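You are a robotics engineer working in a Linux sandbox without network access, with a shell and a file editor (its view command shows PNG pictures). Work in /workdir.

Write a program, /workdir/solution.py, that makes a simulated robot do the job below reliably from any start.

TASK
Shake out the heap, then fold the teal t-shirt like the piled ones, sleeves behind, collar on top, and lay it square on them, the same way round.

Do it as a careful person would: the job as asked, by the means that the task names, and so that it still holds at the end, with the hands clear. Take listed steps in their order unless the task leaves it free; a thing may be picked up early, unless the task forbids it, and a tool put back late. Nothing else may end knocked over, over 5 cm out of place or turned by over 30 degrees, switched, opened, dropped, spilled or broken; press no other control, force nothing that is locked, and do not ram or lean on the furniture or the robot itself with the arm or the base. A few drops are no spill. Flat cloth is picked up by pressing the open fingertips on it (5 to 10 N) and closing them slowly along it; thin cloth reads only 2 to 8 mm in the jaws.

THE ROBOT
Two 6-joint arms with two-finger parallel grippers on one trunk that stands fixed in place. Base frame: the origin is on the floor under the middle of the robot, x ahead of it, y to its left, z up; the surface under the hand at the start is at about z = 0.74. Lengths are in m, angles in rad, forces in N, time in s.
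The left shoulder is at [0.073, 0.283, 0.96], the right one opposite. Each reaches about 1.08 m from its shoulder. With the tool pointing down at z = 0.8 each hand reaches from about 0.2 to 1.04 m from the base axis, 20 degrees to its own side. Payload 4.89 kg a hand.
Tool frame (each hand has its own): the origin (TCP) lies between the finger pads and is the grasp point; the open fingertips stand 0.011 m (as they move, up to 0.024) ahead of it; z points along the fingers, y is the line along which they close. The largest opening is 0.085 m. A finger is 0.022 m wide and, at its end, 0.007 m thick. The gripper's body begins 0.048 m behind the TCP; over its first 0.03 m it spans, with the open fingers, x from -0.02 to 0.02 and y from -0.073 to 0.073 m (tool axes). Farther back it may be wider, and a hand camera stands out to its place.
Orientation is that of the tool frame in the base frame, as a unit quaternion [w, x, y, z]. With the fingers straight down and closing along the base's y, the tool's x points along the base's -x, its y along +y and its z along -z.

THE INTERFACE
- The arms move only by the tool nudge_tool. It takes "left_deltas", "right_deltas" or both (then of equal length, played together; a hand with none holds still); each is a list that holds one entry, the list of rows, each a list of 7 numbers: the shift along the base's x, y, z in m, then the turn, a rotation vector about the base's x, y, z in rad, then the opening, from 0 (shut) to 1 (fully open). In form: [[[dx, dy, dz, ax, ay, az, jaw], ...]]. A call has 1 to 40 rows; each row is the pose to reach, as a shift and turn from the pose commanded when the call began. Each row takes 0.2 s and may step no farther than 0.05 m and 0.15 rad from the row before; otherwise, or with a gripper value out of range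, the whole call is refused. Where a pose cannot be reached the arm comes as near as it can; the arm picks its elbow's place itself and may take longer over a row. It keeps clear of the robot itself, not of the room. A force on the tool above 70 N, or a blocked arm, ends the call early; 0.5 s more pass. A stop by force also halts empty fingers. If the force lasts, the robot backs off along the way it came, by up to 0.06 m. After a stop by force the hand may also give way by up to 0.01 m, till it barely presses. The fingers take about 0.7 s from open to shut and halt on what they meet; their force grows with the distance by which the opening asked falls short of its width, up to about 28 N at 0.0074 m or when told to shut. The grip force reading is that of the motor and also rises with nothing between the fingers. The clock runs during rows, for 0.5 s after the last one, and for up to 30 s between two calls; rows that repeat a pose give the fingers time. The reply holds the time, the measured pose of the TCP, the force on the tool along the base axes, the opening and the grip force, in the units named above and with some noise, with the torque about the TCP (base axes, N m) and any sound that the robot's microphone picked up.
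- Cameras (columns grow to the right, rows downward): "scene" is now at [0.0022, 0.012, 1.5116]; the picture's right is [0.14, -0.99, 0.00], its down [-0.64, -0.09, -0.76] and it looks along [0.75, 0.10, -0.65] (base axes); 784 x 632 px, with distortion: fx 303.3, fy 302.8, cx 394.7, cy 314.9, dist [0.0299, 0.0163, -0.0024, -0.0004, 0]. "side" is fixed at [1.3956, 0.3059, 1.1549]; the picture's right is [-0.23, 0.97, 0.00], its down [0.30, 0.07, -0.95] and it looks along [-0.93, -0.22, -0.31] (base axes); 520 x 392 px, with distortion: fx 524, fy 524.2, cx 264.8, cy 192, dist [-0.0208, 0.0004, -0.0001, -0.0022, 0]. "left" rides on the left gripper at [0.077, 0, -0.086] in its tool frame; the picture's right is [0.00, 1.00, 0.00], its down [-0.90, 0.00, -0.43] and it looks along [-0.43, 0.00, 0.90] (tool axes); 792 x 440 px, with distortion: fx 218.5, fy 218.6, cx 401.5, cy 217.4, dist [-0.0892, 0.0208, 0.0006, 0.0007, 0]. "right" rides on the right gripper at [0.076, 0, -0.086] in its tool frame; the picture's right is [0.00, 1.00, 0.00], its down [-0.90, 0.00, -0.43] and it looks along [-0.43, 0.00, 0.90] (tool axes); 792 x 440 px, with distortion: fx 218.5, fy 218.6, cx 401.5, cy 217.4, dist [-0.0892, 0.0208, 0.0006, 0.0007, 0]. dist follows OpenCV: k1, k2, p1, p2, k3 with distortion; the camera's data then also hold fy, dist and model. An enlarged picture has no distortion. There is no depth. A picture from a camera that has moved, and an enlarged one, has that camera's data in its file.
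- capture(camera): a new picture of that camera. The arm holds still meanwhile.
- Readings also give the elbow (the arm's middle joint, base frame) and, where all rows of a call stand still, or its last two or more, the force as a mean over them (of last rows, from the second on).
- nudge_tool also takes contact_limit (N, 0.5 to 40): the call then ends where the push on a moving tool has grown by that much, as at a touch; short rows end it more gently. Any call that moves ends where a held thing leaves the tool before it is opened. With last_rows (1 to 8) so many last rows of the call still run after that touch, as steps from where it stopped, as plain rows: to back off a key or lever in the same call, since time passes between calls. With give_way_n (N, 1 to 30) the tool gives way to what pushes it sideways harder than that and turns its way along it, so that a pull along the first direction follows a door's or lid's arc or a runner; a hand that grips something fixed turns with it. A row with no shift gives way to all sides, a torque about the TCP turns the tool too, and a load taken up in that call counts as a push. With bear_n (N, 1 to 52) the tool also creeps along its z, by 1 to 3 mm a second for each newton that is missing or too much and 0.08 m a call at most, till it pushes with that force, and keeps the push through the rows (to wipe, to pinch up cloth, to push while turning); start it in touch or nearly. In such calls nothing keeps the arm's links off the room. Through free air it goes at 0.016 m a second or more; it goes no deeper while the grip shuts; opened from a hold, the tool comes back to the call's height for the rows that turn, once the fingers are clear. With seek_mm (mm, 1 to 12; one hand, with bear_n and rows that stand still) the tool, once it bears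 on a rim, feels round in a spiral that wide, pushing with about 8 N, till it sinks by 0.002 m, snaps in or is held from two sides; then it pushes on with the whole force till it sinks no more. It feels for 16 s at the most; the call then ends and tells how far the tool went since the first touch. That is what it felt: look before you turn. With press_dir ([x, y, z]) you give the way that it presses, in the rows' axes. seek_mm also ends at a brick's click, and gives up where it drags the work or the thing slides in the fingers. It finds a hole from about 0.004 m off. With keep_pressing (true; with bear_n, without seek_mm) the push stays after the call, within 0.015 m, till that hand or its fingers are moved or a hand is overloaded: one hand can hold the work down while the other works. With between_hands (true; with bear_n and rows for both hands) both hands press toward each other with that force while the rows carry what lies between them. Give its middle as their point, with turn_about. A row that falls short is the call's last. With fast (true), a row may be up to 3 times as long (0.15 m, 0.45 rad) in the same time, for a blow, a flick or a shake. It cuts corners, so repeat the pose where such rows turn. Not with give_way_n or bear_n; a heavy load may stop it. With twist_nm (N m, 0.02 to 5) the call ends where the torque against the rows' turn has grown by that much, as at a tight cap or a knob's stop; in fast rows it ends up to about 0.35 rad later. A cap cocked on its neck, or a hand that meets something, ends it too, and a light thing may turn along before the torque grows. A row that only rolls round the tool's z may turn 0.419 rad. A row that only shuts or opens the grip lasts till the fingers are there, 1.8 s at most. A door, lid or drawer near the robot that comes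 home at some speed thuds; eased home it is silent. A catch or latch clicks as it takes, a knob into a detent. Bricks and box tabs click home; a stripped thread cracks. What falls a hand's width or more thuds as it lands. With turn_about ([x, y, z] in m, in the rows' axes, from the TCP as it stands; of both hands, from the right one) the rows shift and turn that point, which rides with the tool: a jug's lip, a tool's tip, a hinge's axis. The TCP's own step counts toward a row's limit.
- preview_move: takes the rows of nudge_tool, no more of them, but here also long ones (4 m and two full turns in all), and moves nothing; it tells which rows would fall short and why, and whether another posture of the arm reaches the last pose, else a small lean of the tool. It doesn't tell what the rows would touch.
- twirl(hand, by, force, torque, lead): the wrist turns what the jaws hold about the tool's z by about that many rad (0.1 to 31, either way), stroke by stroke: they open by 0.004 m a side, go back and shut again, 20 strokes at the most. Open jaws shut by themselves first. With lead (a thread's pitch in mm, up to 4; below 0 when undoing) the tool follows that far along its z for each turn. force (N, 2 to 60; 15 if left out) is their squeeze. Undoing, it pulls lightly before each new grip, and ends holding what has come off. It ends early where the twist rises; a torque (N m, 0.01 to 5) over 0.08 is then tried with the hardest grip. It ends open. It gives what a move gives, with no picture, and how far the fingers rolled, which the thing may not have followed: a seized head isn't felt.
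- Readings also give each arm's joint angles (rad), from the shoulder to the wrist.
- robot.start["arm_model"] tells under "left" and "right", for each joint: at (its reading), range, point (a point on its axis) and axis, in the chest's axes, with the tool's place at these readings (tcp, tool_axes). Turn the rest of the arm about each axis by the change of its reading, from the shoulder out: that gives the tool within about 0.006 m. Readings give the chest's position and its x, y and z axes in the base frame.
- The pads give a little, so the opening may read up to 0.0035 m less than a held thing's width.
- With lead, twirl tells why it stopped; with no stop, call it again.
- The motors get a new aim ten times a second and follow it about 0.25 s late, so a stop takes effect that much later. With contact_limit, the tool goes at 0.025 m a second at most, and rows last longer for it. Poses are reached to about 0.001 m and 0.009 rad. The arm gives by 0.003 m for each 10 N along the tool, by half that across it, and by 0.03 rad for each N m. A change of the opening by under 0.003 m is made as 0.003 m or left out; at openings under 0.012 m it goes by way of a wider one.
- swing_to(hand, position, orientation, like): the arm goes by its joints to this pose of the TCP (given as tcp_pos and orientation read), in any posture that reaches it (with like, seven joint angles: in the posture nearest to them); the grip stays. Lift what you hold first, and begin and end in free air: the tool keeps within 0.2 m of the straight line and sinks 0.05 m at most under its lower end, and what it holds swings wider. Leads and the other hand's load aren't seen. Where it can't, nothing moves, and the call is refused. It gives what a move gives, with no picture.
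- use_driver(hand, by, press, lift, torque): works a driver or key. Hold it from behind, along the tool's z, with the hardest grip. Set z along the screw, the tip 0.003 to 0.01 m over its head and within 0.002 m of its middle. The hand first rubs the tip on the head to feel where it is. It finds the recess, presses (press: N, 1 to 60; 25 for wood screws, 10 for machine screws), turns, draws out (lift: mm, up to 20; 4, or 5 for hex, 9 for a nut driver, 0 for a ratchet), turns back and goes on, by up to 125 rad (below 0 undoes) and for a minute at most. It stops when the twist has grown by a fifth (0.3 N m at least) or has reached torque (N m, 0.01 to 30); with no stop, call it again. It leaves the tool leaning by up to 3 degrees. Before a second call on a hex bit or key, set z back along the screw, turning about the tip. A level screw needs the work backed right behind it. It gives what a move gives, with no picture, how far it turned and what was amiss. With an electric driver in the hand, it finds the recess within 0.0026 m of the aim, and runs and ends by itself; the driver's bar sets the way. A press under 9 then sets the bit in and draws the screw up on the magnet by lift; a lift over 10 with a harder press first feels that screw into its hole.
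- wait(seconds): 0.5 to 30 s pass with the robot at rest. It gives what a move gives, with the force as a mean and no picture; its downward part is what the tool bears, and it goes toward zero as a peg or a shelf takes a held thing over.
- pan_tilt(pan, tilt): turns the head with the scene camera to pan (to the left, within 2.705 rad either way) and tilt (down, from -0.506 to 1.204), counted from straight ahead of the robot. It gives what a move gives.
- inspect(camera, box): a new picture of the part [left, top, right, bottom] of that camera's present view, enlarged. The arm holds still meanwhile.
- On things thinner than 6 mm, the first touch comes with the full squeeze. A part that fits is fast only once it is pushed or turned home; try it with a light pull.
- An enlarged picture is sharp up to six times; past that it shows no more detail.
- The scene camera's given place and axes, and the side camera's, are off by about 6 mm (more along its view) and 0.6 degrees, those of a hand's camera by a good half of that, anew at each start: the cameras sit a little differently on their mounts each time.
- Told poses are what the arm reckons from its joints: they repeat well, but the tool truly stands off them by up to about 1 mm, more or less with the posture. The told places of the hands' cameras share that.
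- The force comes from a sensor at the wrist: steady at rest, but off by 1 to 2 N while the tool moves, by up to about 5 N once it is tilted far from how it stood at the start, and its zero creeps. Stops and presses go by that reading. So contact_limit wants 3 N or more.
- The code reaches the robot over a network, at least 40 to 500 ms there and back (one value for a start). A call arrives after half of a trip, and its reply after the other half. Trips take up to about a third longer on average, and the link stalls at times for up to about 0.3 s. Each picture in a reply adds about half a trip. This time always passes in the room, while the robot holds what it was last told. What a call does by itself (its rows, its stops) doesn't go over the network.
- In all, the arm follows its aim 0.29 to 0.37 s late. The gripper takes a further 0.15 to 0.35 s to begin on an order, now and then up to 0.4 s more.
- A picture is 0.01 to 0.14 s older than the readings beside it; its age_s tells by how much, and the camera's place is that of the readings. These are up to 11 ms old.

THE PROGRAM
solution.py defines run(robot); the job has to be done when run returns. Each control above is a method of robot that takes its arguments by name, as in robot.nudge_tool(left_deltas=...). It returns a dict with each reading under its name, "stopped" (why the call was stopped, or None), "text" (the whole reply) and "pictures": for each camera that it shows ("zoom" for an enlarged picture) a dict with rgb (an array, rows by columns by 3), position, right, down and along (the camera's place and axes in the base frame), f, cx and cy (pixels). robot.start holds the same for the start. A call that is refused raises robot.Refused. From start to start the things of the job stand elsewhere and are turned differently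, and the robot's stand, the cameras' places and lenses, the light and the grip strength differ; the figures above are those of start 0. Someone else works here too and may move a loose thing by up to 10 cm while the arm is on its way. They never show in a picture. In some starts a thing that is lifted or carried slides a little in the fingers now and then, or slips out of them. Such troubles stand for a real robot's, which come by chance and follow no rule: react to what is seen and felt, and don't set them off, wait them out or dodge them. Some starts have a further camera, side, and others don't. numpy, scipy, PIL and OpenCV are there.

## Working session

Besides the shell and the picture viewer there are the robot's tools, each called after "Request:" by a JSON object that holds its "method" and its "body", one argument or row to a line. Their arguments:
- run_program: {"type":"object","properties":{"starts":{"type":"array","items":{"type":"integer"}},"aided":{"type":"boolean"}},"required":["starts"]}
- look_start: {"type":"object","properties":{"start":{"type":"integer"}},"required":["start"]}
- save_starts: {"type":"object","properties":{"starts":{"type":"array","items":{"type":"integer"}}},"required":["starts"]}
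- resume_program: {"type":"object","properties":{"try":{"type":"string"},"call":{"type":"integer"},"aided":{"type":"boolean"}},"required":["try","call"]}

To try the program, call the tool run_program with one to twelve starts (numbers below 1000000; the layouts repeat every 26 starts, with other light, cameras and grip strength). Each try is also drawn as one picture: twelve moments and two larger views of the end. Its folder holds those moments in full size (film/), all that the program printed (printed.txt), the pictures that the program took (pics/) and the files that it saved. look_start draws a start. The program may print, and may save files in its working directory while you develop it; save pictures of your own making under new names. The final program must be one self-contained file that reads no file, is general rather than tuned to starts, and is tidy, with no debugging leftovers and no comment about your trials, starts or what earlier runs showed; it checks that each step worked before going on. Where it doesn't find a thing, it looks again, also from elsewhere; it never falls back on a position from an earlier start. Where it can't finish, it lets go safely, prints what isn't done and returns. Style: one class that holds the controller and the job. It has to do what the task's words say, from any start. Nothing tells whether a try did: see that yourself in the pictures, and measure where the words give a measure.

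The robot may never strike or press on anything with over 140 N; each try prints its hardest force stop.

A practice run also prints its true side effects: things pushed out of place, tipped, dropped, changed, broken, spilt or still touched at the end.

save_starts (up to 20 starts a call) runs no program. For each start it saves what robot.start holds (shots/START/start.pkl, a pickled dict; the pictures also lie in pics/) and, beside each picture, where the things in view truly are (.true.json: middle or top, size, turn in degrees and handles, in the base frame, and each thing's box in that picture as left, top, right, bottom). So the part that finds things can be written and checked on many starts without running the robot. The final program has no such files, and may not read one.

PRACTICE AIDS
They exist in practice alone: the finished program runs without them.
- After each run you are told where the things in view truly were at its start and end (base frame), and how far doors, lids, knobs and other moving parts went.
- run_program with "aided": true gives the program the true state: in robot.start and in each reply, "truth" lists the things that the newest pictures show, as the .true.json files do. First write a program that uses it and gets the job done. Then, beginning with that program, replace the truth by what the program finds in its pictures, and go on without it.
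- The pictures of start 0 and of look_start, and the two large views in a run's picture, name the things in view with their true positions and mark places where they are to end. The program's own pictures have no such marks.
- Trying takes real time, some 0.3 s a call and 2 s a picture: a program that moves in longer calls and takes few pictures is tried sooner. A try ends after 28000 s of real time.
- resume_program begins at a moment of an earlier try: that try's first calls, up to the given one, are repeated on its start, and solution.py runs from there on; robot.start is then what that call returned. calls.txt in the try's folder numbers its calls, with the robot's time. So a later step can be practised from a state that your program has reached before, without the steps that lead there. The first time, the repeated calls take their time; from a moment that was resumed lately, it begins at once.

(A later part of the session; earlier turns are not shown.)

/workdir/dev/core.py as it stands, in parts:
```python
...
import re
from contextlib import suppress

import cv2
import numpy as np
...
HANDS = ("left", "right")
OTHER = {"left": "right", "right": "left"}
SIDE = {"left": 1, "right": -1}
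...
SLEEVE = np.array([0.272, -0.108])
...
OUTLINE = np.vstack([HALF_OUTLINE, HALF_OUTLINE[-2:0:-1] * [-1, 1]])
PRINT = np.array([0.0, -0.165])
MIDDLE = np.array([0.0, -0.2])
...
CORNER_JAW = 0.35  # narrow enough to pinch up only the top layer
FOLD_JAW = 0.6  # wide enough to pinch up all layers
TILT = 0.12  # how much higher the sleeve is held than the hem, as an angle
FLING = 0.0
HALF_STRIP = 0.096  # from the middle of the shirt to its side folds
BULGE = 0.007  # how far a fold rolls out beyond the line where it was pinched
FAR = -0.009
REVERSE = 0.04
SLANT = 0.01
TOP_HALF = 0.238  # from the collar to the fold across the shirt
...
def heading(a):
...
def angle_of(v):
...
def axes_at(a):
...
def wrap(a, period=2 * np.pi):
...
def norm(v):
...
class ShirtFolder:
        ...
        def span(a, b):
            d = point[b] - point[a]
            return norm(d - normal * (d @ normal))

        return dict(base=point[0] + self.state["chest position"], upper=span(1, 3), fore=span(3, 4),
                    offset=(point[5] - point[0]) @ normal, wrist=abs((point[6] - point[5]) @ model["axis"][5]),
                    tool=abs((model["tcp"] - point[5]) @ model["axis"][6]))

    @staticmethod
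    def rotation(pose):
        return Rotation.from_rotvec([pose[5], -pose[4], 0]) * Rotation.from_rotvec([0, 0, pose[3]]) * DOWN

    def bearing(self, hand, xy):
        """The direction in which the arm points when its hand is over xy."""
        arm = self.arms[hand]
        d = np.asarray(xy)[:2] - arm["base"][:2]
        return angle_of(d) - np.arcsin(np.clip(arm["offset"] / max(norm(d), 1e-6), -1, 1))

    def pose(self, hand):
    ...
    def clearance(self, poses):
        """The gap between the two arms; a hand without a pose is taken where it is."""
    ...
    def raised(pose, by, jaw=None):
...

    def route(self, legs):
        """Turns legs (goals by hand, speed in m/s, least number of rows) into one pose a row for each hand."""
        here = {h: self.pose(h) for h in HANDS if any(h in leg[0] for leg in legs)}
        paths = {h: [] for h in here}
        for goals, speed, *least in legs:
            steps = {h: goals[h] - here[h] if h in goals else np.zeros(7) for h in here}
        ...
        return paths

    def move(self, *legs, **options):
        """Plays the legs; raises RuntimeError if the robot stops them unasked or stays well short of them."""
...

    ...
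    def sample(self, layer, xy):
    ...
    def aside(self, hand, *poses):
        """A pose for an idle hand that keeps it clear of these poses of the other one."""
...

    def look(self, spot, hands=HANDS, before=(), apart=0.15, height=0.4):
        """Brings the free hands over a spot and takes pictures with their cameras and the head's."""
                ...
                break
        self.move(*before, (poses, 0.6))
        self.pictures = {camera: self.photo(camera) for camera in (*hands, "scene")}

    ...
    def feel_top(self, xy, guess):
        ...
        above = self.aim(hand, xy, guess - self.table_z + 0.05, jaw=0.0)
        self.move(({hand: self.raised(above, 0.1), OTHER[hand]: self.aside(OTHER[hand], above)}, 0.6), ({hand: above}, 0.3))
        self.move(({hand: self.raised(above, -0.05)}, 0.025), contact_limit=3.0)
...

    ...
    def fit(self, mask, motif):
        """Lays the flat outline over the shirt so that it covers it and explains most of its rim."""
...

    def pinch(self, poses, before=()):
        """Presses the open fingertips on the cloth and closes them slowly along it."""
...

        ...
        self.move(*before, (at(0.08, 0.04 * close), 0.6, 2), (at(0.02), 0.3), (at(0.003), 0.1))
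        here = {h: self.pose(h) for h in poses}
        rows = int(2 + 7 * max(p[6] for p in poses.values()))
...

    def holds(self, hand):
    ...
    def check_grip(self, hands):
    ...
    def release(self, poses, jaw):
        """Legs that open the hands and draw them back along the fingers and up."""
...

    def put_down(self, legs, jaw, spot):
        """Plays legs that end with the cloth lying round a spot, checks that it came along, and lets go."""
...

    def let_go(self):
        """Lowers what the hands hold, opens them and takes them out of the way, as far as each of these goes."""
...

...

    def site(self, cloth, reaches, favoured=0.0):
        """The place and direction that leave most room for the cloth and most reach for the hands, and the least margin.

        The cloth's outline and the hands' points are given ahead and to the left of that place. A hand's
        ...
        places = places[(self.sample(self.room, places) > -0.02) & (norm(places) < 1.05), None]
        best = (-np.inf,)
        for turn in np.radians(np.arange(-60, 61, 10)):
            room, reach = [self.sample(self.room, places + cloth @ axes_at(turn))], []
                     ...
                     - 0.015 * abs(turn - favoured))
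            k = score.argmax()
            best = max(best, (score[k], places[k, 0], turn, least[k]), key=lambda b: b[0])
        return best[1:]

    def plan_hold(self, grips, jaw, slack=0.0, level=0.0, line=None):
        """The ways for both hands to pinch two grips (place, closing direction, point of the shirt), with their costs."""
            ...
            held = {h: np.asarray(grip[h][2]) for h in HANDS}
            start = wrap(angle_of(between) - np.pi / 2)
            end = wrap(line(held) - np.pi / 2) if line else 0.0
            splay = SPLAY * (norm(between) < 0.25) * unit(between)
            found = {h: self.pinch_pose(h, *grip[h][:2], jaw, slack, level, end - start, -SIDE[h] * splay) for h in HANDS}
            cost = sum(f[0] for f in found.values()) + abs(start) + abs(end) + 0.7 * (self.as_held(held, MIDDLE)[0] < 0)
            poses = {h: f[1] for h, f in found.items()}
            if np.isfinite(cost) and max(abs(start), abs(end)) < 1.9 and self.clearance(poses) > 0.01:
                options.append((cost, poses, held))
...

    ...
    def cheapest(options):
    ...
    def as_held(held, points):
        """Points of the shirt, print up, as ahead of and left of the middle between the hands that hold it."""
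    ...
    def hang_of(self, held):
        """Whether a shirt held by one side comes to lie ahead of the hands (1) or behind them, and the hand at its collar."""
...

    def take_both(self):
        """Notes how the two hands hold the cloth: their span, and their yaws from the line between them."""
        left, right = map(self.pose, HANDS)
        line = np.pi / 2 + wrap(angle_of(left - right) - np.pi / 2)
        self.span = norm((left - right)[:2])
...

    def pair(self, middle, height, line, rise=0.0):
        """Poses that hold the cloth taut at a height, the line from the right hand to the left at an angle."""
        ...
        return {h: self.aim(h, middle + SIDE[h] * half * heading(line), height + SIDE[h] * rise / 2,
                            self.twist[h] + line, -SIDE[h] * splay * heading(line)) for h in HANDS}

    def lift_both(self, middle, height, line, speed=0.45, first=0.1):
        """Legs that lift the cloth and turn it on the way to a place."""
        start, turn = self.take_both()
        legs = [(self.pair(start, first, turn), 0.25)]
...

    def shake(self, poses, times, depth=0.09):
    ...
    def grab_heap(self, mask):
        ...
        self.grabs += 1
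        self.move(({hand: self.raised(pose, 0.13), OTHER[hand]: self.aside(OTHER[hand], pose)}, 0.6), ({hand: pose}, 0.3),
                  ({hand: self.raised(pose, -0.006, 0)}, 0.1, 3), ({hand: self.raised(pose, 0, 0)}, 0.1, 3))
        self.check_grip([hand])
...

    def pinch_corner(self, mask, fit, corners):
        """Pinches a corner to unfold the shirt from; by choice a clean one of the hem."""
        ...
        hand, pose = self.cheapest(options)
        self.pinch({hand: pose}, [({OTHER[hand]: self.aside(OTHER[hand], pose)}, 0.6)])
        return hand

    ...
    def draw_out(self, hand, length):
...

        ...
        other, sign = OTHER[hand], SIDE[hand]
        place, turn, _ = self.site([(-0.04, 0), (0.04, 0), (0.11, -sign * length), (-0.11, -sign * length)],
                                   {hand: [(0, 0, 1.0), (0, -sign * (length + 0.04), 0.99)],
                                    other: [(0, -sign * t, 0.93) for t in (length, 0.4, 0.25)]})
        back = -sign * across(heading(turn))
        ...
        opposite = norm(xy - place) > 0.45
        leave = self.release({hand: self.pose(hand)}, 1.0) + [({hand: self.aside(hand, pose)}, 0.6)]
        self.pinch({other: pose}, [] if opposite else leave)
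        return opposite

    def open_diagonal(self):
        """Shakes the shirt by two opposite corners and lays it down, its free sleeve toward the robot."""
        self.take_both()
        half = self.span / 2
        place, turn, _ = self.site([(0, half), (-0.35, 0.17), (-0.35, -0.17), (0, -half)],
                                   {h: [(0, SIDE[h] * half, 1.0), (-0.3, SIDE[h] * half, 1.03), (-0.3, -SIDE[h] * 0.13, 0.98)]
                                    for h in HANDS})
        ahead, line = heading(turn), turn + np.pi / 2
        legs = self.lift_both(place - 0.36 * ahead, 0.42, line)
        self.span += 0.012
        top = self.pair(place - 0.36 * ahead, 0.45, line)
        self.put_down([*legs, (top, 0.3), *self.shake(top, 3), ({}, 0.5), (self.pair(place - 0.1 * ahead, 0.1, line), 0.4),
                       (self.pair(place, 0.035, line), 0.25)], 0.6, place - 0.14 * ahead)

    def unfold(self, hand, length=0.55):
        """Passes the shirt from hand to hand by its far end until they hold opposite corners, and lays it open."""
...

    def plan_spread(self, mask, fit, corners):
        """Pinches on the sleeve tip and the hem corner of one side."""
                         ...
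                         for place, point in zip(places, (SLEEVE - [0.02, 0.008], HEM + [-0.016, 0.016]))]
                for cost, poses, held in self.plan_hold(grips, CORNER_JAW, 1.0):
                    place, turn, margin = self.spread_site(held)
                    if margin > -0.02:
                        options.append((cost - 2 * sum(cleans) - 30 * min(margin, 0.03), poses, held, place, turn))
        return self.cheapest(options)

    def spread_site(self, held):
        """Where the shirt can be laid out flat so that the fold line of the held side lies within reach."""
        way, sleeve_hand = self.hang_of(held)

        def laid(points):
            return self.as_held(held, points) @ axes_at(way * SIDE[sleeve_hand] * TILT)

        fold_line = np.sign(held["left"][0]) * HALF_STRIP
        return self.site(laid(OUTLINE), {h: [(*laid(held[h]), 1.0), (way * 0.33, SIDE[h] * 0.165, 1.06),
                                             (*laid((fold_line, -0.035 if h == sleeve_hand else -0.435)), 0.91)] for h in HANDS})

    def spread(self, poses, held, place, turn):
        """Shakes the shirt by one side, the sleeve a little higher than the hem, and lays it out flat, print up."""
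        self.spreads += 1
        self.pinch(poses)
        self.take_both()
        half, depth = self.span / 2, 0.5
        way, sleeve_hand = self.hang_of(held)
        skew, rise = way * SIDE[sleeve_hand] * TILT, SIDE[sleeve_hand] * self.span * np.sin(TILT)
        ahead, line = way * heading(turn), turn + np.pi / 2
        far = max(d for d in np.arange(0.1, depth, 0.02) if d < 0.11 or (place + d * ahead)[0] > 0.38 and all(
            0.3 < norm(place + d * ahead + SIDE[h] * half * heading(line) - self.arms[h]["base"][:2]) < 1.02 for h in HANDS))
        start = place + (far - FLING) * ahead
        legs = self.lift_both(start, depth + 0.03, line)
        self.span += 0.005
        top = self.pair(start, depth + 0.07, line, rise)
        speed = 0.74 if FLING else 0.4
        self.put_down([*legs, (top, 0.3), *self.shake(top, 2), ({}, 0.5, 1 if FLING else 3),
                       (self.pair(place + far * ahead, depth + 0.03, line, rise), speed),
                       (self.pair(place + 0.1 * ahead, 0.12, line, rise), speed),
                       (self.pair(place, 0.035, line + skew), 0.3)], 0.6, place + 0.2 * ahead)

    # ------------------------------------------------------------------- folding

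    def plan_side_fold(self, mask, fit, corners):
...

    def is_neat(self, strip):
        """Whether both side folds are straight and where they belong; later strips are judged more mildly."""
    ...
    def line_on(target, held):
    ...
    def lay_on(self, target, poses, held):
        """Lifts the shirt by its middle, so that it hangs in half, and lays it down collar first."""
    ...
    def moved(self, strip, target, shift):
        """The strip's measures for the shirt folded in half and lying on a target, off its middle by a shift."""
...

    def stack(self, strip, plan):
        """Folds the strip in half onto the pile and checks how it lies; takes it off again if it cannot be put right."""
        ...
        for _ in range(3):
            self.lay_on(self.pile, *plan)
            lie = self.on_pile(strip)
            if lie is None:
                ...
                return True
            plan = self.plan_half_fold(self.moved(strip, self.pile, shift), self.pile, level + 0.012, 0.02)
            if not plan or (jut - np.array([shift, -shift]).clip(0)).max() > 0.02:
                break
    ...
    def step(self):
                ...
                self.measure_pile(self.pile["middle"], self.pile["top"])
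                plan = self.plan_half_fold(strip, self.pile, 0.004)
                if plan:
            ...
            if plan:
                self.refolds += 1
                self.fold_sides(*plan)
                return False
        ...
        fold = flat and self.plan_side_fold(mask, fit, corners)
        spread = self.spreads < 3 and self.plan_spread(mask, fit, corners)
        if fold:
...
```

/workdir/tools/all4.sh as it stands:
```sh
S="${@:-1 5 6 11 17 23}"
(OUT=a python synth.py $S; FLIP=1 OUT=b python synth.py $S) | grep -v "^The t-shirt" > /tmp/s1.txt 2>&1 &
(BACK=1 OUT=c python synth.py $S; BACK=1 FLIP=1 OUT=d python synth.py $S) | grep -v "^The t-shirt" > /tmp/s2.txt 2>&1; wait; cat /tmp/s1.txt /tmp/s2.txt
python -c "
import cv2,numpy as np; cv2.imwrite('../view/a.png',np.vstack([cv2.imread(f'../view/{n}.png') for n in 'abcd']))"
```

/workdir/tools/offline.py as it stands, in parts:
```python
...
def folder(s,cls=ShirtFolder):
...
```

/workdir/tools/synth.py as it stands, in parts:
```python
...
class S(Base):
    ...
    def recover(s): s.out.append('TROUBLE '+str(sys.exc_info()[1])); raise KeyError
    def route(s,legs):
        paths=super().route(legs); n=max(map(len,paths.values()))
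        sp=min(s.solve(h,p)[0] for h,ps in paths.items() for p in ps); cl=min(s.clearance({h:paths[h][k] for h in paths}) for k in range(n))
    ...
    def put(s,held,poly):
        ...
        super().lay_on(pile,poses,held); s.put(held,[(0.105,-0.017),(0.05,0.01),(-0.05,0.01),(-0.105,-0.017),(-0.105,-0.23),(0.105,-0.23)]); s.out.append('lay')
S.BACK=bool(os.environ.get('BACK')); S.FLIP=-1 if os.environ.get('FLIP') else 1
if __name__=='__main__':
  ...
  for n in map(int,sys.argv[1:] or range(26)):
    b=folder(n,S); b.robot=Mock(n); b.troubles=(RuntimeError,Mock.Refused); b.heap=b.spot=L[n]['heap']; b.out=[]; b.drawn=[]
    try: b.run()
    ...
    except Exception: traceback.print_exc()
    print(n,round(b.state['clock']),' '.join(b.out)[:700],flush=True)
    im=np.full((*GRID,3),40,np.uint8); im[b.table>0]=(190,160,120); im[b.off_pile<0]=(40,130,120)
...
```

View /workdir/view/a.png

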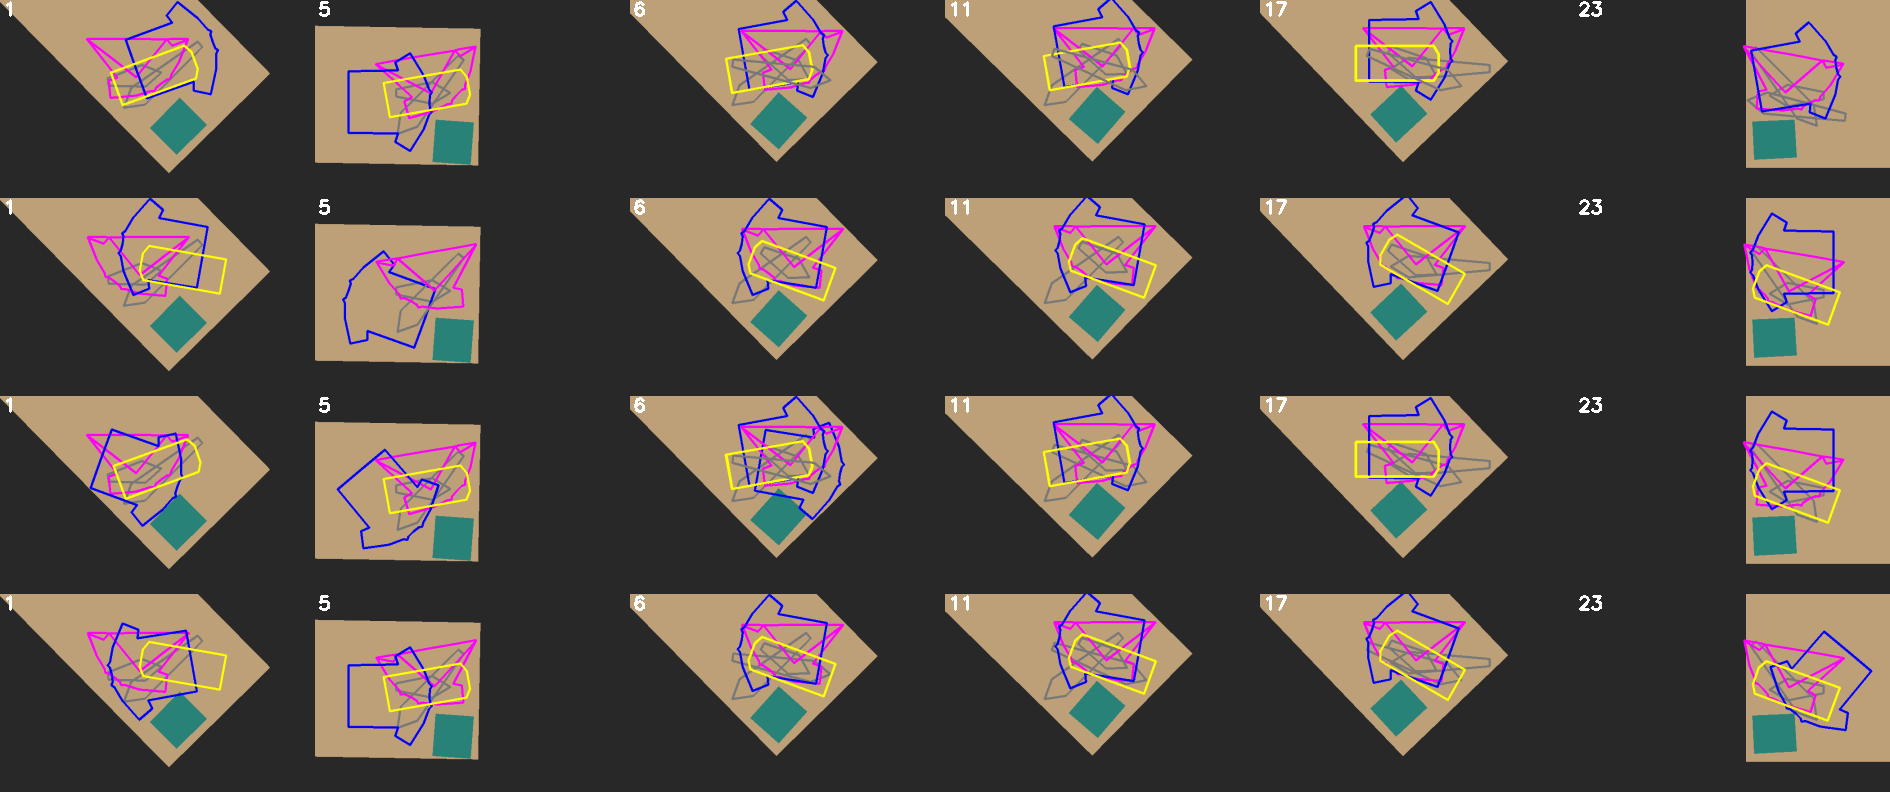

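```bash
cd /workdir; python - <<'E'
s=open('dev/core.py').read()
def rep(a,b):
    global s
    assert s.count(a)>=1,a
    s=s.replace(a,b)
def cut(a,b,new):
    global s
    i=s.index(a); j=s.index(b,i); s=s[:i]+new+s[j:]
rep('''    def route(self, legs):''','''    def route(self, legs, start=None):''')
rep('''        here = {h: self.pose(h) for h in HANDS if any(h in leg[0] for leg in legs)}''','''        here = dict(start or {h: self.pose(h) for h in HANDS if any(h in leg[0] for leg in legs)})''')
rep('''    def move(self, *legs, **options):''','''    def gap_on(self, legs, start=None):
        """The least gap between the arms along the legs."""
        paths = self.route([(leg[0], 0.6) for leg in legs], start)
        return min(self.clearance(dict(zip(paths, poses))) for poses in zip(*paths.values()))

    def transit(self, goals):
        """Legs that take empty hands to their goals; one after the other, or by a wider way, if the arms would meet."""
        ways = [[goals]]
        for hand in goals if len(goals) == 2 else ():
            other = OTHER[hand]
            ways += [[{hand: goals[hand]}, goals], [{other: self.aside(other, goals[hand])}, {hand: goals[hand]}, goals]]
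        ways = [[(poses, 0.6, 2) for poses in way] for way in ways]
        enough = min(0.03, self.clearance(goals) - 0.008)
        return next((way for way in ways if self.gap_on(way) > enough), None) or max(ways, key=self.gap_on)

    def move(self, *legs, **options):''')
rep("def look(self, spot, hands=HANDS, before=(), apart=0.15, height=0.4):","def look(self, spot, hands=HANDS, apart=0.15, height=0.4):")
rep("        self.move(*before, (poses, 0.6))\n","        self.move(*self.transit(poses))\n")
rep("self.move(({hand: self.raised(above, 0.1), OTHER[hand]: self.aside(OTHER[hand], above)}, 0.6), ({hand: above}, 0.3))",
    "self.move(*self.transit({hand: self.raised(above, 0.1), OTHER[hand]: self.aside(OTHER[hand], above)}), ({hand: above}, 0.3))")
cut("    def pinch(self, poses, before=()):","        here = {h: self.pose(h) for h in poses}",'''    def pinch(self, poses):
        """Presses the open fingertips on the cloth and closes them slowly along it; an empty other hand makes way."""
        def at(height):
            return {h: self.raised(p, height) for h, p in poses.items()}

        idle = {h: self.aside(h, *poses.values()) for h in HANDS if h not in poses and not self.holds(h)}
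        self.move(*self.transit({**at(0.08), **idle}), (at(0.02), 0.3), (at(0.003), 0.1))
''')
rep("        self.pinch({hand: pose}, [({OTHER[hand]: self.aside(OTHER[hand], pose)}, 0.6)])\n","        self.pinch({hand: pose})\n")
rep("""self.move(({hand: self.raised(pose, 0.13), OTHER[hand]: self.aside(OTHER[hand], pose)}, 0.6), ({hand: pose}, 0.3),
""","""self.move(*self.transit({hand: self.raised(pose, 0.13), OTHER[hand]: self.aside(OTHER[hand], pose)}), ({hand: pose}, 0.3),
""")
rep("""        leave = self.release({hand: self.pose(hand)}, 1.0) + [({hand: self.aside(hand, pose)}, 0.6)]
        self.pinch({other: pose}, [] if opposite else leave)
""","""        if not opposite:
            self.move(*self.release({hand: self.pose(hand)}, 0.9))
        self.pinch({other: pose})
""")
cut("    def put_down(self","    def let_go(self)",'''    def put_down(self, legs, spot):
        """Plays legs that end with the cloth lying round a spot, checks that it came along, and lets go."""
        self.move(*legs)
        self.check_grip(HANDS)
        self.spot = spot
        self.move(*self.release(legs[-1][0], 0.4))

    def carry(self, poses, legs, spot):
        self.pinch(poses)
        self.put_down(legs, spot)

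''')
rep('''    def site(self, cloth, reaches, favoured=0.0):
        """The place and direction that leave most room for the cloth and most reach for the hands, and the least margin.
''','''    def sites(self, cloth, reaches, favoured=0.0):
        """Places and directions, with their least margins; first those with most room for the cloth and reach for the hands.
''')
rep("        best = (-np.inf,)\n        for turn in np.radians(np.arange(-60, 61, 10)):","        found = []\n        for turn in np.radians(np.arange(-60, 61, 10)):")
cut("            k = score.argmax()\n","    def plan_hold(",'''            for _ in range(5):
                k = score.argmax()
                found.append((score[k], places[k, 0], turn, least[k]))
                score[norm(places[:, 0] - places[k, 0]) < 0.04] = -np.inf
        return [site[1:] for site in sorted(found, key=lambda site: -site[0])[:40]]

''')
rep('''    def take_both(self):
        """Notes how the two hands hold the cloth: their span, and their yaws from the line between them."""
        left, right = map(self.pose, HANDS)
''','''    def take_both(self, poses):
        """Notes how the two hands hold the cloth: their span, and their yaws from the line between them."""
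        left, right = poses["left"], poses["right"]
''')
rep('''    def lift_both(self, middle, height, line, speed=0.45, first=0.1):''','''    def lift_both(self, poses, middle, height, line, speed=0.45, first=0.1):''')
rep("start, turn = self.take_both()","start, turn = self.take_both(poses)")
rep('''        place, turn, _ = self.site([(-0.04, 0), (0.04, 0), (0.11, -sign * length), (-0.11, -sign * length)],
                                   {hand: [(0, 0, 1.0), (0, -sign * (length + 0.04), 0.99)],
                                    other: [(0, -sign * t, 0.93) for t in (length, 0.4, 0.25)]})''',
'''        place, turn, _ = self.sites([(-0.04, 0), (0.04, 0), (0.11, -sign * length), (-0.11, -sign * length)],
                                    {hand: [(0, 0, 1.0), (0, -sign * (length + 0.04), 0.99)],
                                     other: [(0, -sign * t, 0.93) for t in (length, 0.4, 0.25)]})[0]''')
cut("    def open_diagonal(self)","    def unfold(",'''    def open_diagonal(self):
        """Shakes the shirt by two opposite corners and lays it down, its free sleeve toward the robot."""
        poses = {h: self.pose(h) for h in HANDS}
        half = norm(poses["left"][:2] - poses["right"][:2]) / 2
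        place, turn, _ = self.sites([(0, half), (-0.35, 0.17), (-0.35, -0.17), (0, -half)],
                                    {h: [(0, SIDE[h] * half, 1.0), (-0.3, SIDE[h] * half, 1.03), (-0.3, -SIDE[h] * 0.13, 0.98)]
                                     for h in HANDS})[0]
        ahead, line = heading(turn), turn + np.pi / 2
        legs = self.lift_both(poses, place - 0.36 * ahead, 0.42, line)
        self.span += 0.012
        top = self.pair(place - 0.36 * ahead, 0.45, line)
        self.put_down([*legs, (top, 0.3), *self.shake(top, 3), ({}, 0.5), (self.pair(place - 0.1 * ahead, 0.1, line), 0.4),
                       (self.pair(place, 0.035, line), 0.25)], place - 0.14 * ahead)

''')
cut("                for cost, poses, held in self.plan_hold(grips, CORNER_JAW, 1.0):","    def is_neat(",'''                for cost, poses, held in self.plan_hold(grips, CORNER_JAW, 1.0):
                    options += [(cost - 2 * sum(cleans) - 30 * min(margin, 0.03), poses, legs, spot)
                                for margin, legs, spot in islice(self.spreadings(poses, held), 1)]
        return self.cheapest(options)

    def spreadings(self, poses, held):
        """The ways to shake the shirt by one side, the sleeve a little higher than the hem, and lay it out print up.

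        Each leaves the fold line of that side within reach.
        """
        way, sleeve_hand = self.hang_of(held)
        skew, depth = way * SIDE[sleeve_hand] * TILT, 0.5

        def laid(points):
            return self.as_held(held, points) @ axes_at(skew)

        folds = {h: (np.sign(held[h][0]) * HALF_STRIP, -0.035 if h == sleeve_hand else -0.435) for h in HANDS}
        reaches = {h: [(*laid(held[h]), 1.0), (way * 0.33, SIDE[h] * 0.165, 1.06), (*laid(folds[h]), 0.91)] for h in HANDS}
        for place, turn, margin in self.sites(laid(OUTLINE), reaches):
            grips = [(place + laid(p) @ axes_at(turn), turn, p) for p in folds.values()]
            if margin < -0.015 or not self.plan_hold(grips, FOLD_JAW):
                continue
            ahead, line = way * heading(turn), turn + np.pi / 2
            far = max(d for d in np.arange(0.1, depth, 0.02) if d < 0.11 or (place + d * ahead)[0] > 0.38 and all(
                0.3 < norm(place + d * ahead + SIDE[h] * 0.165 * heading(line) - self.arms[h]["base"][:2]) < 1.02 for h in HANDS))
            start = place + (far - FLING) * ahead
            legs = self.lift_both(poses, start, depth + 0.03, line)
            self.span += 0.005
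            rise = SIDE[sleeve_hand] * self.span * np.sin(TILT)
            top = self.pair(start, depth + 0.07, line, rise)
            speed = 0.74 if FLING else 0.4
            legs += [(top, 0.3), *self.shake(top, 2), ({}, 0.5, 1 if FLING else 3),
                     (self.pair(place + far * ahead, depth + 0.03, line, rise), speed),
                     (self.pair(place + 0.1 * ahead, 0.12, line, rise), speed), (self.pair(place, 0.035, line + skew), 0.3)]
            if self.gap_on(legs, poses) > 0.012:
                yield margin, legs, place + 0.2 * ahead

    # ------------------------------------------------------------------- folding

    def plan_side_fold(self, mask, fit, corners):
        """Pinches on the fold line of one side, at the shoulder and at the hem."""
        options = []
        steps = np.arange(0, 0.13, 0.001)
        for side in (1, -1):
            grips = []
            for inside, outward in ((-0.08, 1), (-0.38, -1)):
                line = np.c_[np.full(len(steps), side * (HALF_STRIP - BULGE)), inside + outward * steps]
                edge = np.argmin(self.sample(mask, fit["origin"] + line @ fit["axes"]))
                if 45 < edge < 95:
                    grips.append((fit["origin"] + line[edge - 16] @ fit["axes"], angle_of(fit["axes"][0]), line[edge - 16]))
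            if len(grips) == 2 and ("hem", side) in corners and ("sleeve", side) in corners:
                options += self.side_options(grips, 0.0, -3 * (corners["hem", side][1] + corners["sleeve", side][1]))
        return self.cheapest(options)

    def plan_refold(self, strip):
        """Pinches on both ends of a side fold that lies right, to fold the other side anew."""
        options = []
        for side in (1, -1):
            ends = np.array([strip["collar"] - 0.04, strip["hem"] + 0.02])
            edge = np.polyval(strip["edges"][side], ends)
            error = np.abs(side * edge - HALF_STRIP).max()
            if error < 0.016 and strip["ragged"][side] < 0.015:
                grips = [(strip["mark"] + (a, b - side * 0.012) @ strip["axes"], angle_of(strip["axes"][1]),
                          (-side * (abs(b) - BULGE), a + PRINT[1])) for a, b in zip(ends, edge)]
                options += self.side_options(grips, 0.003, 200 * error)
        return self.cheapest(options)

    def side_options(self, grips, level, doubt):
        return [(cost + doubt - 30 * min(margin, 0.03), -np.sign(held["left"][0]), poses, legs, spot)
                for cost, poses, held in self.plan_hold(grips, FOLD_JAW, level=level)
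                for margin, legs, spot in islice(self.side_foldings(poses, held), 1)]

    def side_foldings(self, poses, held):
        """The ways to lift the shirt by one side's fold line and lay it down over its other side.

        Each leaves the strip where both hands can take it to the pile.
        """
        way, collar_hand = self.hang_of(held)
        grip = abs(held["left"][0] + held["right"][0]) / 2
        width = grip + HALF_STRIP + FAR - self.far_error
        near, far, height = -0.02, width + REVERSE, grip + SLEEVE[0] + 0.04
        cloth = [(way * near, 0.24), (way * far, 0.24), (way * far, -0.24), (way * near, -0.24)]
        reaches = {h: [(0, SIDE[h] * 0.2, 0.98), (way * far, SIDE[h] * 0.2, 1.03),
                       (way * grip + (-0.08 if h == collar_hand else 0.08), 0, 0.96)] for h in HANDS}
        for place, turn, margin in self.sites(cloth, reaches, -SIDE[collar_hand] * 0.5):
            ahead, line = way * heading(turn), turn + np.pi / 2
            strip = self.ideal_strip(place + grip * ahead, turn + SIDE[collar_hand] * np.pi / 2, TOP_HALF, HALF_STRIP)
            if margin < -0.01 or not self.plan_half_fold(strip, 0.004, gap=0.018):
                continue
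            slanted = line - way * SIDE[collar_hand] * SLANT / 0.4
            legs = self.lift_both(poses, place + REVERSE * ahead, height, slanted)
            self.span += 0.003
            top = self.pair(place + REVERSE * ahead, height, slanted)
            arc = [(self.pair(place + a * far * ahead, z * width + 0.02 * (1 - z), line), 0.18)
                   for a, z in ((0.52, 0.76), (0.24, 0.47), (0.08, 0.21))]
            legs += [(top, 0.3), *self.shake(top, 1, 0.04), ({}, 0.5, 4), (self.pair(place + far * ahead, width, slanted), 0.18),
                     ({}, 0.1), *arc, (self.pair(place, 0.032, line), 0.12)]
            if self.gap_on(legs, poses) > 0.012:
                yield margin, legs, place + grip * ahead

    @staticmethod
    def ideal_strip(mark, turn, collar, half):
        return dict(mark=mark, axes=axes_at(turn), collar=collar, edges={s: np.array([0, s * half]) for s in (1, -1)})

''')
cut("    @staticmethod\n    def line_on(","    def stack(",'''    def line_on_pile(self, held):
        return np.pi / 2 + wrap(self.pile["turn"] - (held["right"][0] < held["left"][0]) * np.pi)

    def plan_half_fold(self, strip, level, inset=0.0, gap=0.0):
        """Pinches on both side folds, lifts the shirt so that it hangs in half, and lays it on the pile collar first."""
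        along = strip["collar"] - TOP_HALF + inset
        facing = angle_of(strip["axes"][0] + strip["axes"][1] * (strip["edges"][1][0] + strip["edges"][-1][0]) / 2)
        grips = [(strip["mark"] + (along, np.polyval(strip["edges"][s], along) - s * 0.02) @ strip["axes"],
                  facing, (-s * 0.08, MIDDLE[1])) for s in (1, -1)]
        collar, top = heading(self.pile["turn"]), self.pile["top"] - self.table_z
        fold = self.pile["middle"] - collar * (TOP_HALF / 2 - 0.031)
        options = []
        for cost, poses, held in self.plan_hold(grips, FOLD_JAW, level=level, line=self.line_on_pile, gap=gap):
            line = self.line_on_pile(held)
            above = fold + collar * TOP_HALF, top + TOP_HALF + 0.06, line
            legs = self.lift_both(poses, *above, 0.35, TOP_HALF + 0.11)
            self.span += 0.008
            legs += [(self.pair(*above), 0.2, 4), (self.pair(fold + collar * (TOP_HALF - 0.015), top + TOP_HALF, line), 0.15),
                     (self.pair(fold + collar * 0.04, top + 0.06, line), 0.18), (self.pair(fold, top + 0.034, line), 0.12)]
            if self.gap_on(legs, poses) > gap:
                options.append((cost, poses, legs, self.pile["middle"]))
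        return self.cheapest(options)

''')
rep("def plan_hold(self, grips, jaw, slack=0.0, level=0.0, line=None):","def plan_hold(self, grips, jaw, slack=0.0, level=0.0, line=None, gap=0.01):")
rep("self.clearance(poses) > 0.01:","self.clearance(poses) > gap:")
rep('''            start = wrap(angle_of(between) - np.pi / 2)
            end = wrap(line(held) - np.pi / 2) if line else 0.0
''','''            start = wrap(angle_of(between) - np.pi / 2)
            end = line(held) - np.pi / 2 if line else 0.0
            if max(abs(start), abs(end)) > 1.9:
                continue
''')
rep("np.isfinite(cost) and max(abs(start), abs(end)) < 1.9 and","np.isfinite(cost) and")
rep("            self.lay_on(self.pile, *plan)\n","            self.carry(*plan)\n")
rep('''            plan = self.plan_half_fold(self.moved(strip, self.pile, shift), self.pile, level + 0.012, 0.02)
''','''            middle = self.pile["middle"] + shift @ axes_at(self.pile["turn"])
            plan = self.plan_half_fold(self.ideal_strip(middle, self.pile["turn"], TOP_HALF / 2, strip["widths"].mean() / 2),
                                       level + 0.012, 0.02)
''')
rep("plan = self.plan_half_fold(strip, self.pile, 0.004)","plan = self.plan_half_fold(strip, 0.004)")
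rep("                self.refolds += 1\n                self.fold_sides(*plan)","                self.refolds += 1\n                self.fold_sides(*plan)")
rep("        spread = self.spreads < 3 and self.plan_spread(mask, fit, corners)","        spread = not fold and self.spreads < 3 and self.plan_spread(mask, fit, corners)")
rep("    def is_neat(","""    def fold_sides(self, side, *plan):
        self.held_side = side
        self.carry(*plan)

    def is_neat(""")
rep("    def plan_spread(","""    def spread(self, *plan):
        self.spreads += 1
        self.carry(*plan)

    def plan_spread(""")
rep("from contextlib import suppress\n","from contextlib import suppress\nfrom itertools import islice\n")
open('dev/core.py','w').write(s)

d=open('tools/synth.py').read()
i=d.index("    def site(s"); j=d.index("    def pinch_corner")
d=d[:i]+d[j:]
d=d.replace("    def route(s,legs):\n        paths=super().route(legs);","    def route(s,legs,start=None):\n        if sys._getframe(1).f_code.co_name!='move': return super().route(legs,start)\n        paths=super().route(legs);")
i=d.index("    def spread(s"); j=d.index("S.BACK=bool")
d=d[:i]+'''    def plan_hold(s,*a,**k):
        r=super().plan_hold(*a,**k)
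        for c,p,h in r: s.helds[id(p)]=(p,h)
        return r
    def spread(s,poses,*a):
        held=s.helds[id(poses)][1]; super().spread(poses,*a); s.put(held,OUTLINE); s.out.append('spread'+'A'*int(s.as_held(held,MIDDLE)[0]<0)); s.col=(0,0,255)
    def fold_sides(s,side,poses,*a):
        held=s.helds[id(poses)][1]; super().fold_sides(side,poses,*a); w=0.096; s.put(held,[(w,-0.017),(0.05,0.01),(-0.05,0.01),(-w,-0.017),(-w,-0.45),(w,-0.45)]); s.out.append('side'+'A'*int(s.as_held(held,MIDDLE)[0]<0)); s.col=(255,255,0)
    def stack(s,*a):
        s.out.append('lay'); return super().stack(*a)
'''+d[j:]
d=d.replace("b.drawn=[]","b.drawn=[]; b.helds={}; t0=time.time()").replace("print(n,round(b.state['clock']),","print(n,round(b.state['clock']),f'cpu{time.time()-t0:.0f}',")
open('tools/synth.py','w').write(d)
E
cd tools; bash all4.sh
```

```text
1 49 cpu1 diag <<pinch reach 0.001 clear 0.002 L699>> TROUBLE the left hand holds no cloth
5 51 cpu1 diag TROUBLE the left hand holds no cloth
6 50 cpu1 diag TROUBLE the left hand holds no cloth
11 51 cpu1 diag TROUBLE the left hand holds no cloth
17 50 cpu1 diag TROUBLE the left hand holds no cloth
23 51 cpu3 diag TROUBLE the left hand holds no cloth
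(198, 1890, 3)
1 49 cpu1 diag <<put_down reach -0.014 clear 0.088 L726>> TROUBLE the left hand holds no cloth
5 52 cpu3 diag TROUBLE the left hand holds no cloth
6 51 cpu1 diag TROUBLE the left hand holds no cloth
11 51 cpu1 diag TROUBLE the left hand holds no cloth
17 50 cpu1 diag TROUBLE the left hand holds no cloth
23 51 cpu1 diag <<put_down reach -0.015 clear 0.072 L726>> TROUBLE the left hand holds no cloth
(198, 1890, 3)
1 49 cpu1 diag <<pinch reach 0.001 clear 0.002 L699>> TROUBLE the left hand holds no cloth
5 51 cpu2 diag TROUBLE the left hand holds no cloth
6 76 cpu3 diag CORNERr diag TROUBLE the left hand holds no cloth
11 77 cpu4 diag CORNERr diag TROUBLE the left hand holds no cloth
17 75 cpu3 diag CORNERr diag TROUBLE the left hand holds no cloth
23 52 cpu1 diag <<put_down reach -0.015 clear 0.033 L726>> TROUBLE the left hand holds no cloth
(198, 1890, 3)
1 49 cpu1 diag TROUBLE the left hand holds no cloth
5 52 cpu2 diag TROUBLE the left hand holds no cloth
6 76 cpu3 diag CORNERl diag TROUBLE the left hand holds no cloth
11 76 cpu3 diag CORNERl diag TROUBLE the left hand holds no cloth
17 75 cpu3 diag CORNERl diag TROUBLE the left hand holds no cloth
23 78 cpu2 diag CORNERl diag <<put_down reach -0.015 clear 0.072 L726>> TROUBLE the left hand holds no cloth
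(198, 1890, 3)
```

```bash
cd /workdir; sed -i 's/self.twist\[h\] + line, -SIDE\[h\] \* splay \* heading(line))/self.twist[h] + line, -SIDE[h] * splay * heading(line), 0.0)/' dev/core.py; cd tools; bash all4.sh
```

```text
1 86 cpu2 diag <<pinch reach 0.001 clear 0.002 L699>> spread side lay
5 89 cpu2 diag spread side lay
6 87 cpu1 diag spread side lay
11 87 cpu1 diag spread side lay
17 87 cpu1 diag spread side lay
Not done: the t-shirt does not lie folded on the pile (the time is up).
23 209 cpu10 diag spread spread spread CORNERl diag spread spread spread CORNERr diag spread spread
(198, 1890, 3)
1 89 cpu1 diag <<put_down reach -0.014 clear 0.088 L726>> spread side lay
Not done: the t-shirt does not lie folded on the pile (the time is up).
5 217 cpu14 diag spread spread spread CORNERr diag spread spread spread CORNERr diag spread spread
6 90 cpu1 diag spread side lay
11 90 cpu1 diag spread side lay
17 89 cpu1 diag spread side lay
23 93 cpu2 diag <<put_down reach -0.015 clear 0.072 L726>> spread side lay
(198, 1890, 3)
1 87 cpu1 diag <<pinch reach 0.001 clear 0.002 L699>> spreadA sideA lay
5 90 cpu2 diag spreadA side lay
6 113 cpu4 diag CORNERr diag spread side lay
11 113 cpu4 diag CORNERr diag spread side lay
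17 112 cpu4 diag CORNERr diag spread side lay
23 94 cpu2 diag <<put_down reach -0.015 clear 0.033 L726>> spread side lay
(198, 1890, 3)
1 89 cpu2 diag spreadA side lay
5 91 cpu2 diag spread side lay
6 115 cpu4 diag CORNERl diag spread side lay
11 115 cpu5 diag CORNERl diag spread side lay
17 115 cpu4 diag CORNERl diag spread side lay
23 93 cpu1 diag spreadA sideA lay
(198, 1890, 3)
```

View /workdir/view/a.png

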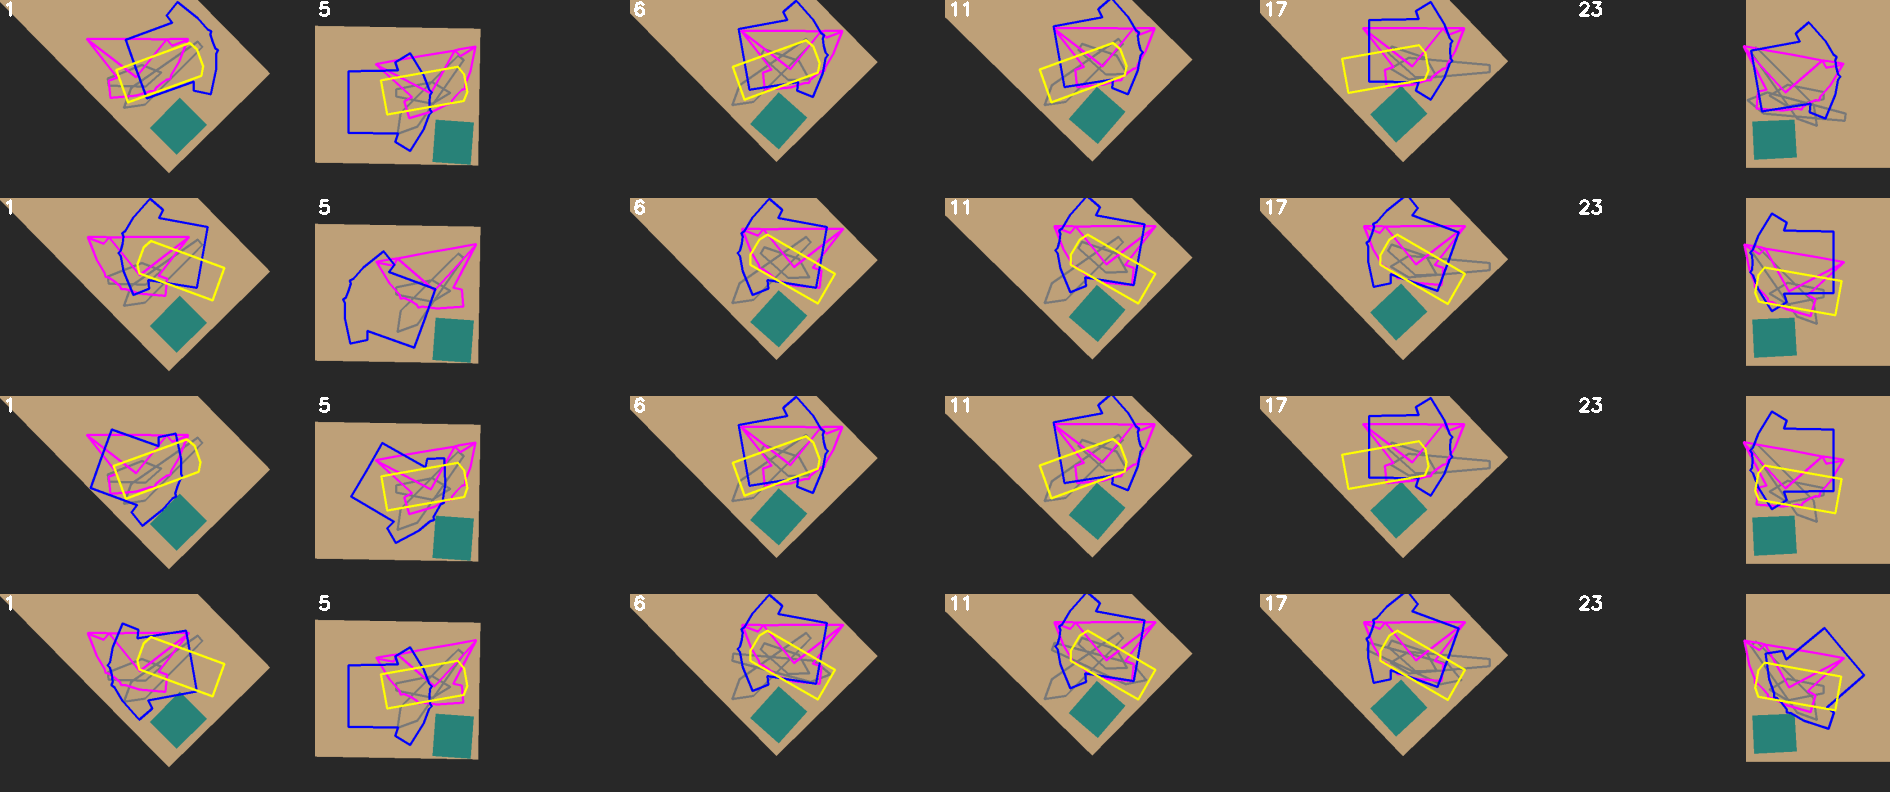

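```bash
cd /workdir/tools; cat > t_strip.py <<'E'
from offline import *
from mock import Mock
for n,ch in((5,'left'),(23,'right')):
    b=folder(n); res=[]
    cloth=np.array([(-0.02,0.24),(0.22,0.24),(0.22,-0.24),(-0.02,-0.24)])
    reaches={h:[(0,SIDE[h]*0.2,0.98),(0.216,SIDE[h]*0.2,1.03),(0.09+(-0.08 if h==ch else 0.08),0,0.96)] for h in HANDS}
    for place,turn,m in b.sites(cloth,reaches,-SIDE[ch]*0.5)[:14]:
        st=b.ideal_strip(place+0.09*heading(turn),turn+SIDE[ch]*np.pi/2,TOP_HALF,HALF_STRIP)
        g=[(st['mark']+(0,s*0.076)@st['axes'],turn+SIDE[ch]*np.pi/2,(-s*0.08,-0.2)) for s in(1,-1)]
        o=b.plan_hold(g,0.6,level=0.004,line=b.line_on_pile,gap=-1)
        p=b.plan_half_fold(st,0.004,gap=-1)
        print(n,place,round(turn,2),round(m,3),[(round(b.clearance(x[1]),3),[x[1][h][3:6].round(2) for h in HANDS]) for x in o],p and round(b.gap_on(p[1],p[0]),3))
E
python t_strip.py
```

```text
5 [0.58 0.24] 0.0 0.005 [(-0.02, [array([0.  , 0.17, 0.  ]), array([0.  , 0.28, 0.  ])])] 0.004
5 [0.595 0.27 ] -0.17 -0.006 [(-0.03, [array([-0.17,  0.17, -0.03]), array([-0.17,  0.42, -0.07])])] 0.002
5 [0.55  0.225] 0.35 0.003 [] None
5 [0.625 0.285] -0.35 -0.011 [] None
5 [0.565 0.24 ] 0.17 -0.003 [(-0.034, [array([0.17, 0.17, 0.03]), array([0.17, 0.28, 0.05])])] -0.013
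5 [0.655 0.3  ] -0.52 -0.017 [] None
5 [0.685 0.3  ] -0.7 -0.014 [] None
5 [0.535 0.27 ] 0.17 -0.009 [] None
5 [0.715 0.3  ] -0.87 -0.014 [] None
5 [0.55 0.27] 0.0 -0.015 [(-0.015, [array([0.  , 0.17, 0.  ]), array([0.  , 0.28, 0.  ])])] 0.005
5 [0.505 0.54 ] -1.05 -0.011 [] None
5 [0.715 0.36 ] -1.05 -0.014 [] None
5 [0.64 0.24] -0.17 -0.021 [(-0.041, [array([-0.17,  0.17, -0.03]), array([-0.17,  0.47, -0.08])])] -0.002
5 [0.625 0.225] 0.0 -0.018 [(-0.036, [array([0.  , 0.17, 0.  ]), array([0.  , 0.38, 0.  ])])] -0.009
23 [ 0.565 -0.285] 0.0 -0.016 [(-0.037, [array([-0.  ,  0.43, -0.  ]), array([-0.  ,  0.17, -0.  ])]), (0.021, [array([-0.  ,  0.17, -0.  ]), array([-0.  , -0.17,  0.  ])])] -0.004
23 [ 0.58 -0.3 ] 0.17 -0.024 [(-0.045, [array([0.17, 0.52, 0.09]), array([0.17, 0.17, 0.03])]), (0.024, [array([0.17, 0.17, 0.03]), array([ 0.17, -0.17, -0.03])])] -0.004
23 [ 0.55 -0.27] -0.17 -0.019 [] None
23 [ 0.73  -0.345] 1.05 -0.021 [] None
23 [ 0.67  -0.345] 0.7 -0.03 [] None
23 [ 0.61 -0.33] 0.35 -0.031 [] None
23 [ 0.7   -0.345] 0.87 -0.029 [] None
23 [ 0.64  -0.345] 0.52 -0.036 [] None
23 [ 0.535 -0.27 ] -0.35 -0.024 [] None
23 [ 0.52  -0.315] -0.17 -0.029 [] None
23 [ 0.595 -0.255] 0.0 -0.034 [(-0.04, [array([-0.  ,  0.43, -0.  ]), array([-0.  ,  0.17, -0.  ])]), (0.022, [array([0.  , 0.17, 0.  ]), array([ 0.  , -0.17, -0.  ])])] -0.004
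23 [ 0.535 -0.33 ] 0.0 -0.034 [] None
23 [ 0.535 -0.255] 0.0 -0.034 [] None
23 [ 0.565 -0.345] 0.17 -0.039 [(0.024, [array([0.17, 0.17, 0.03]), array([ 0.17, -0.17, -0.03])])] -0.004
```

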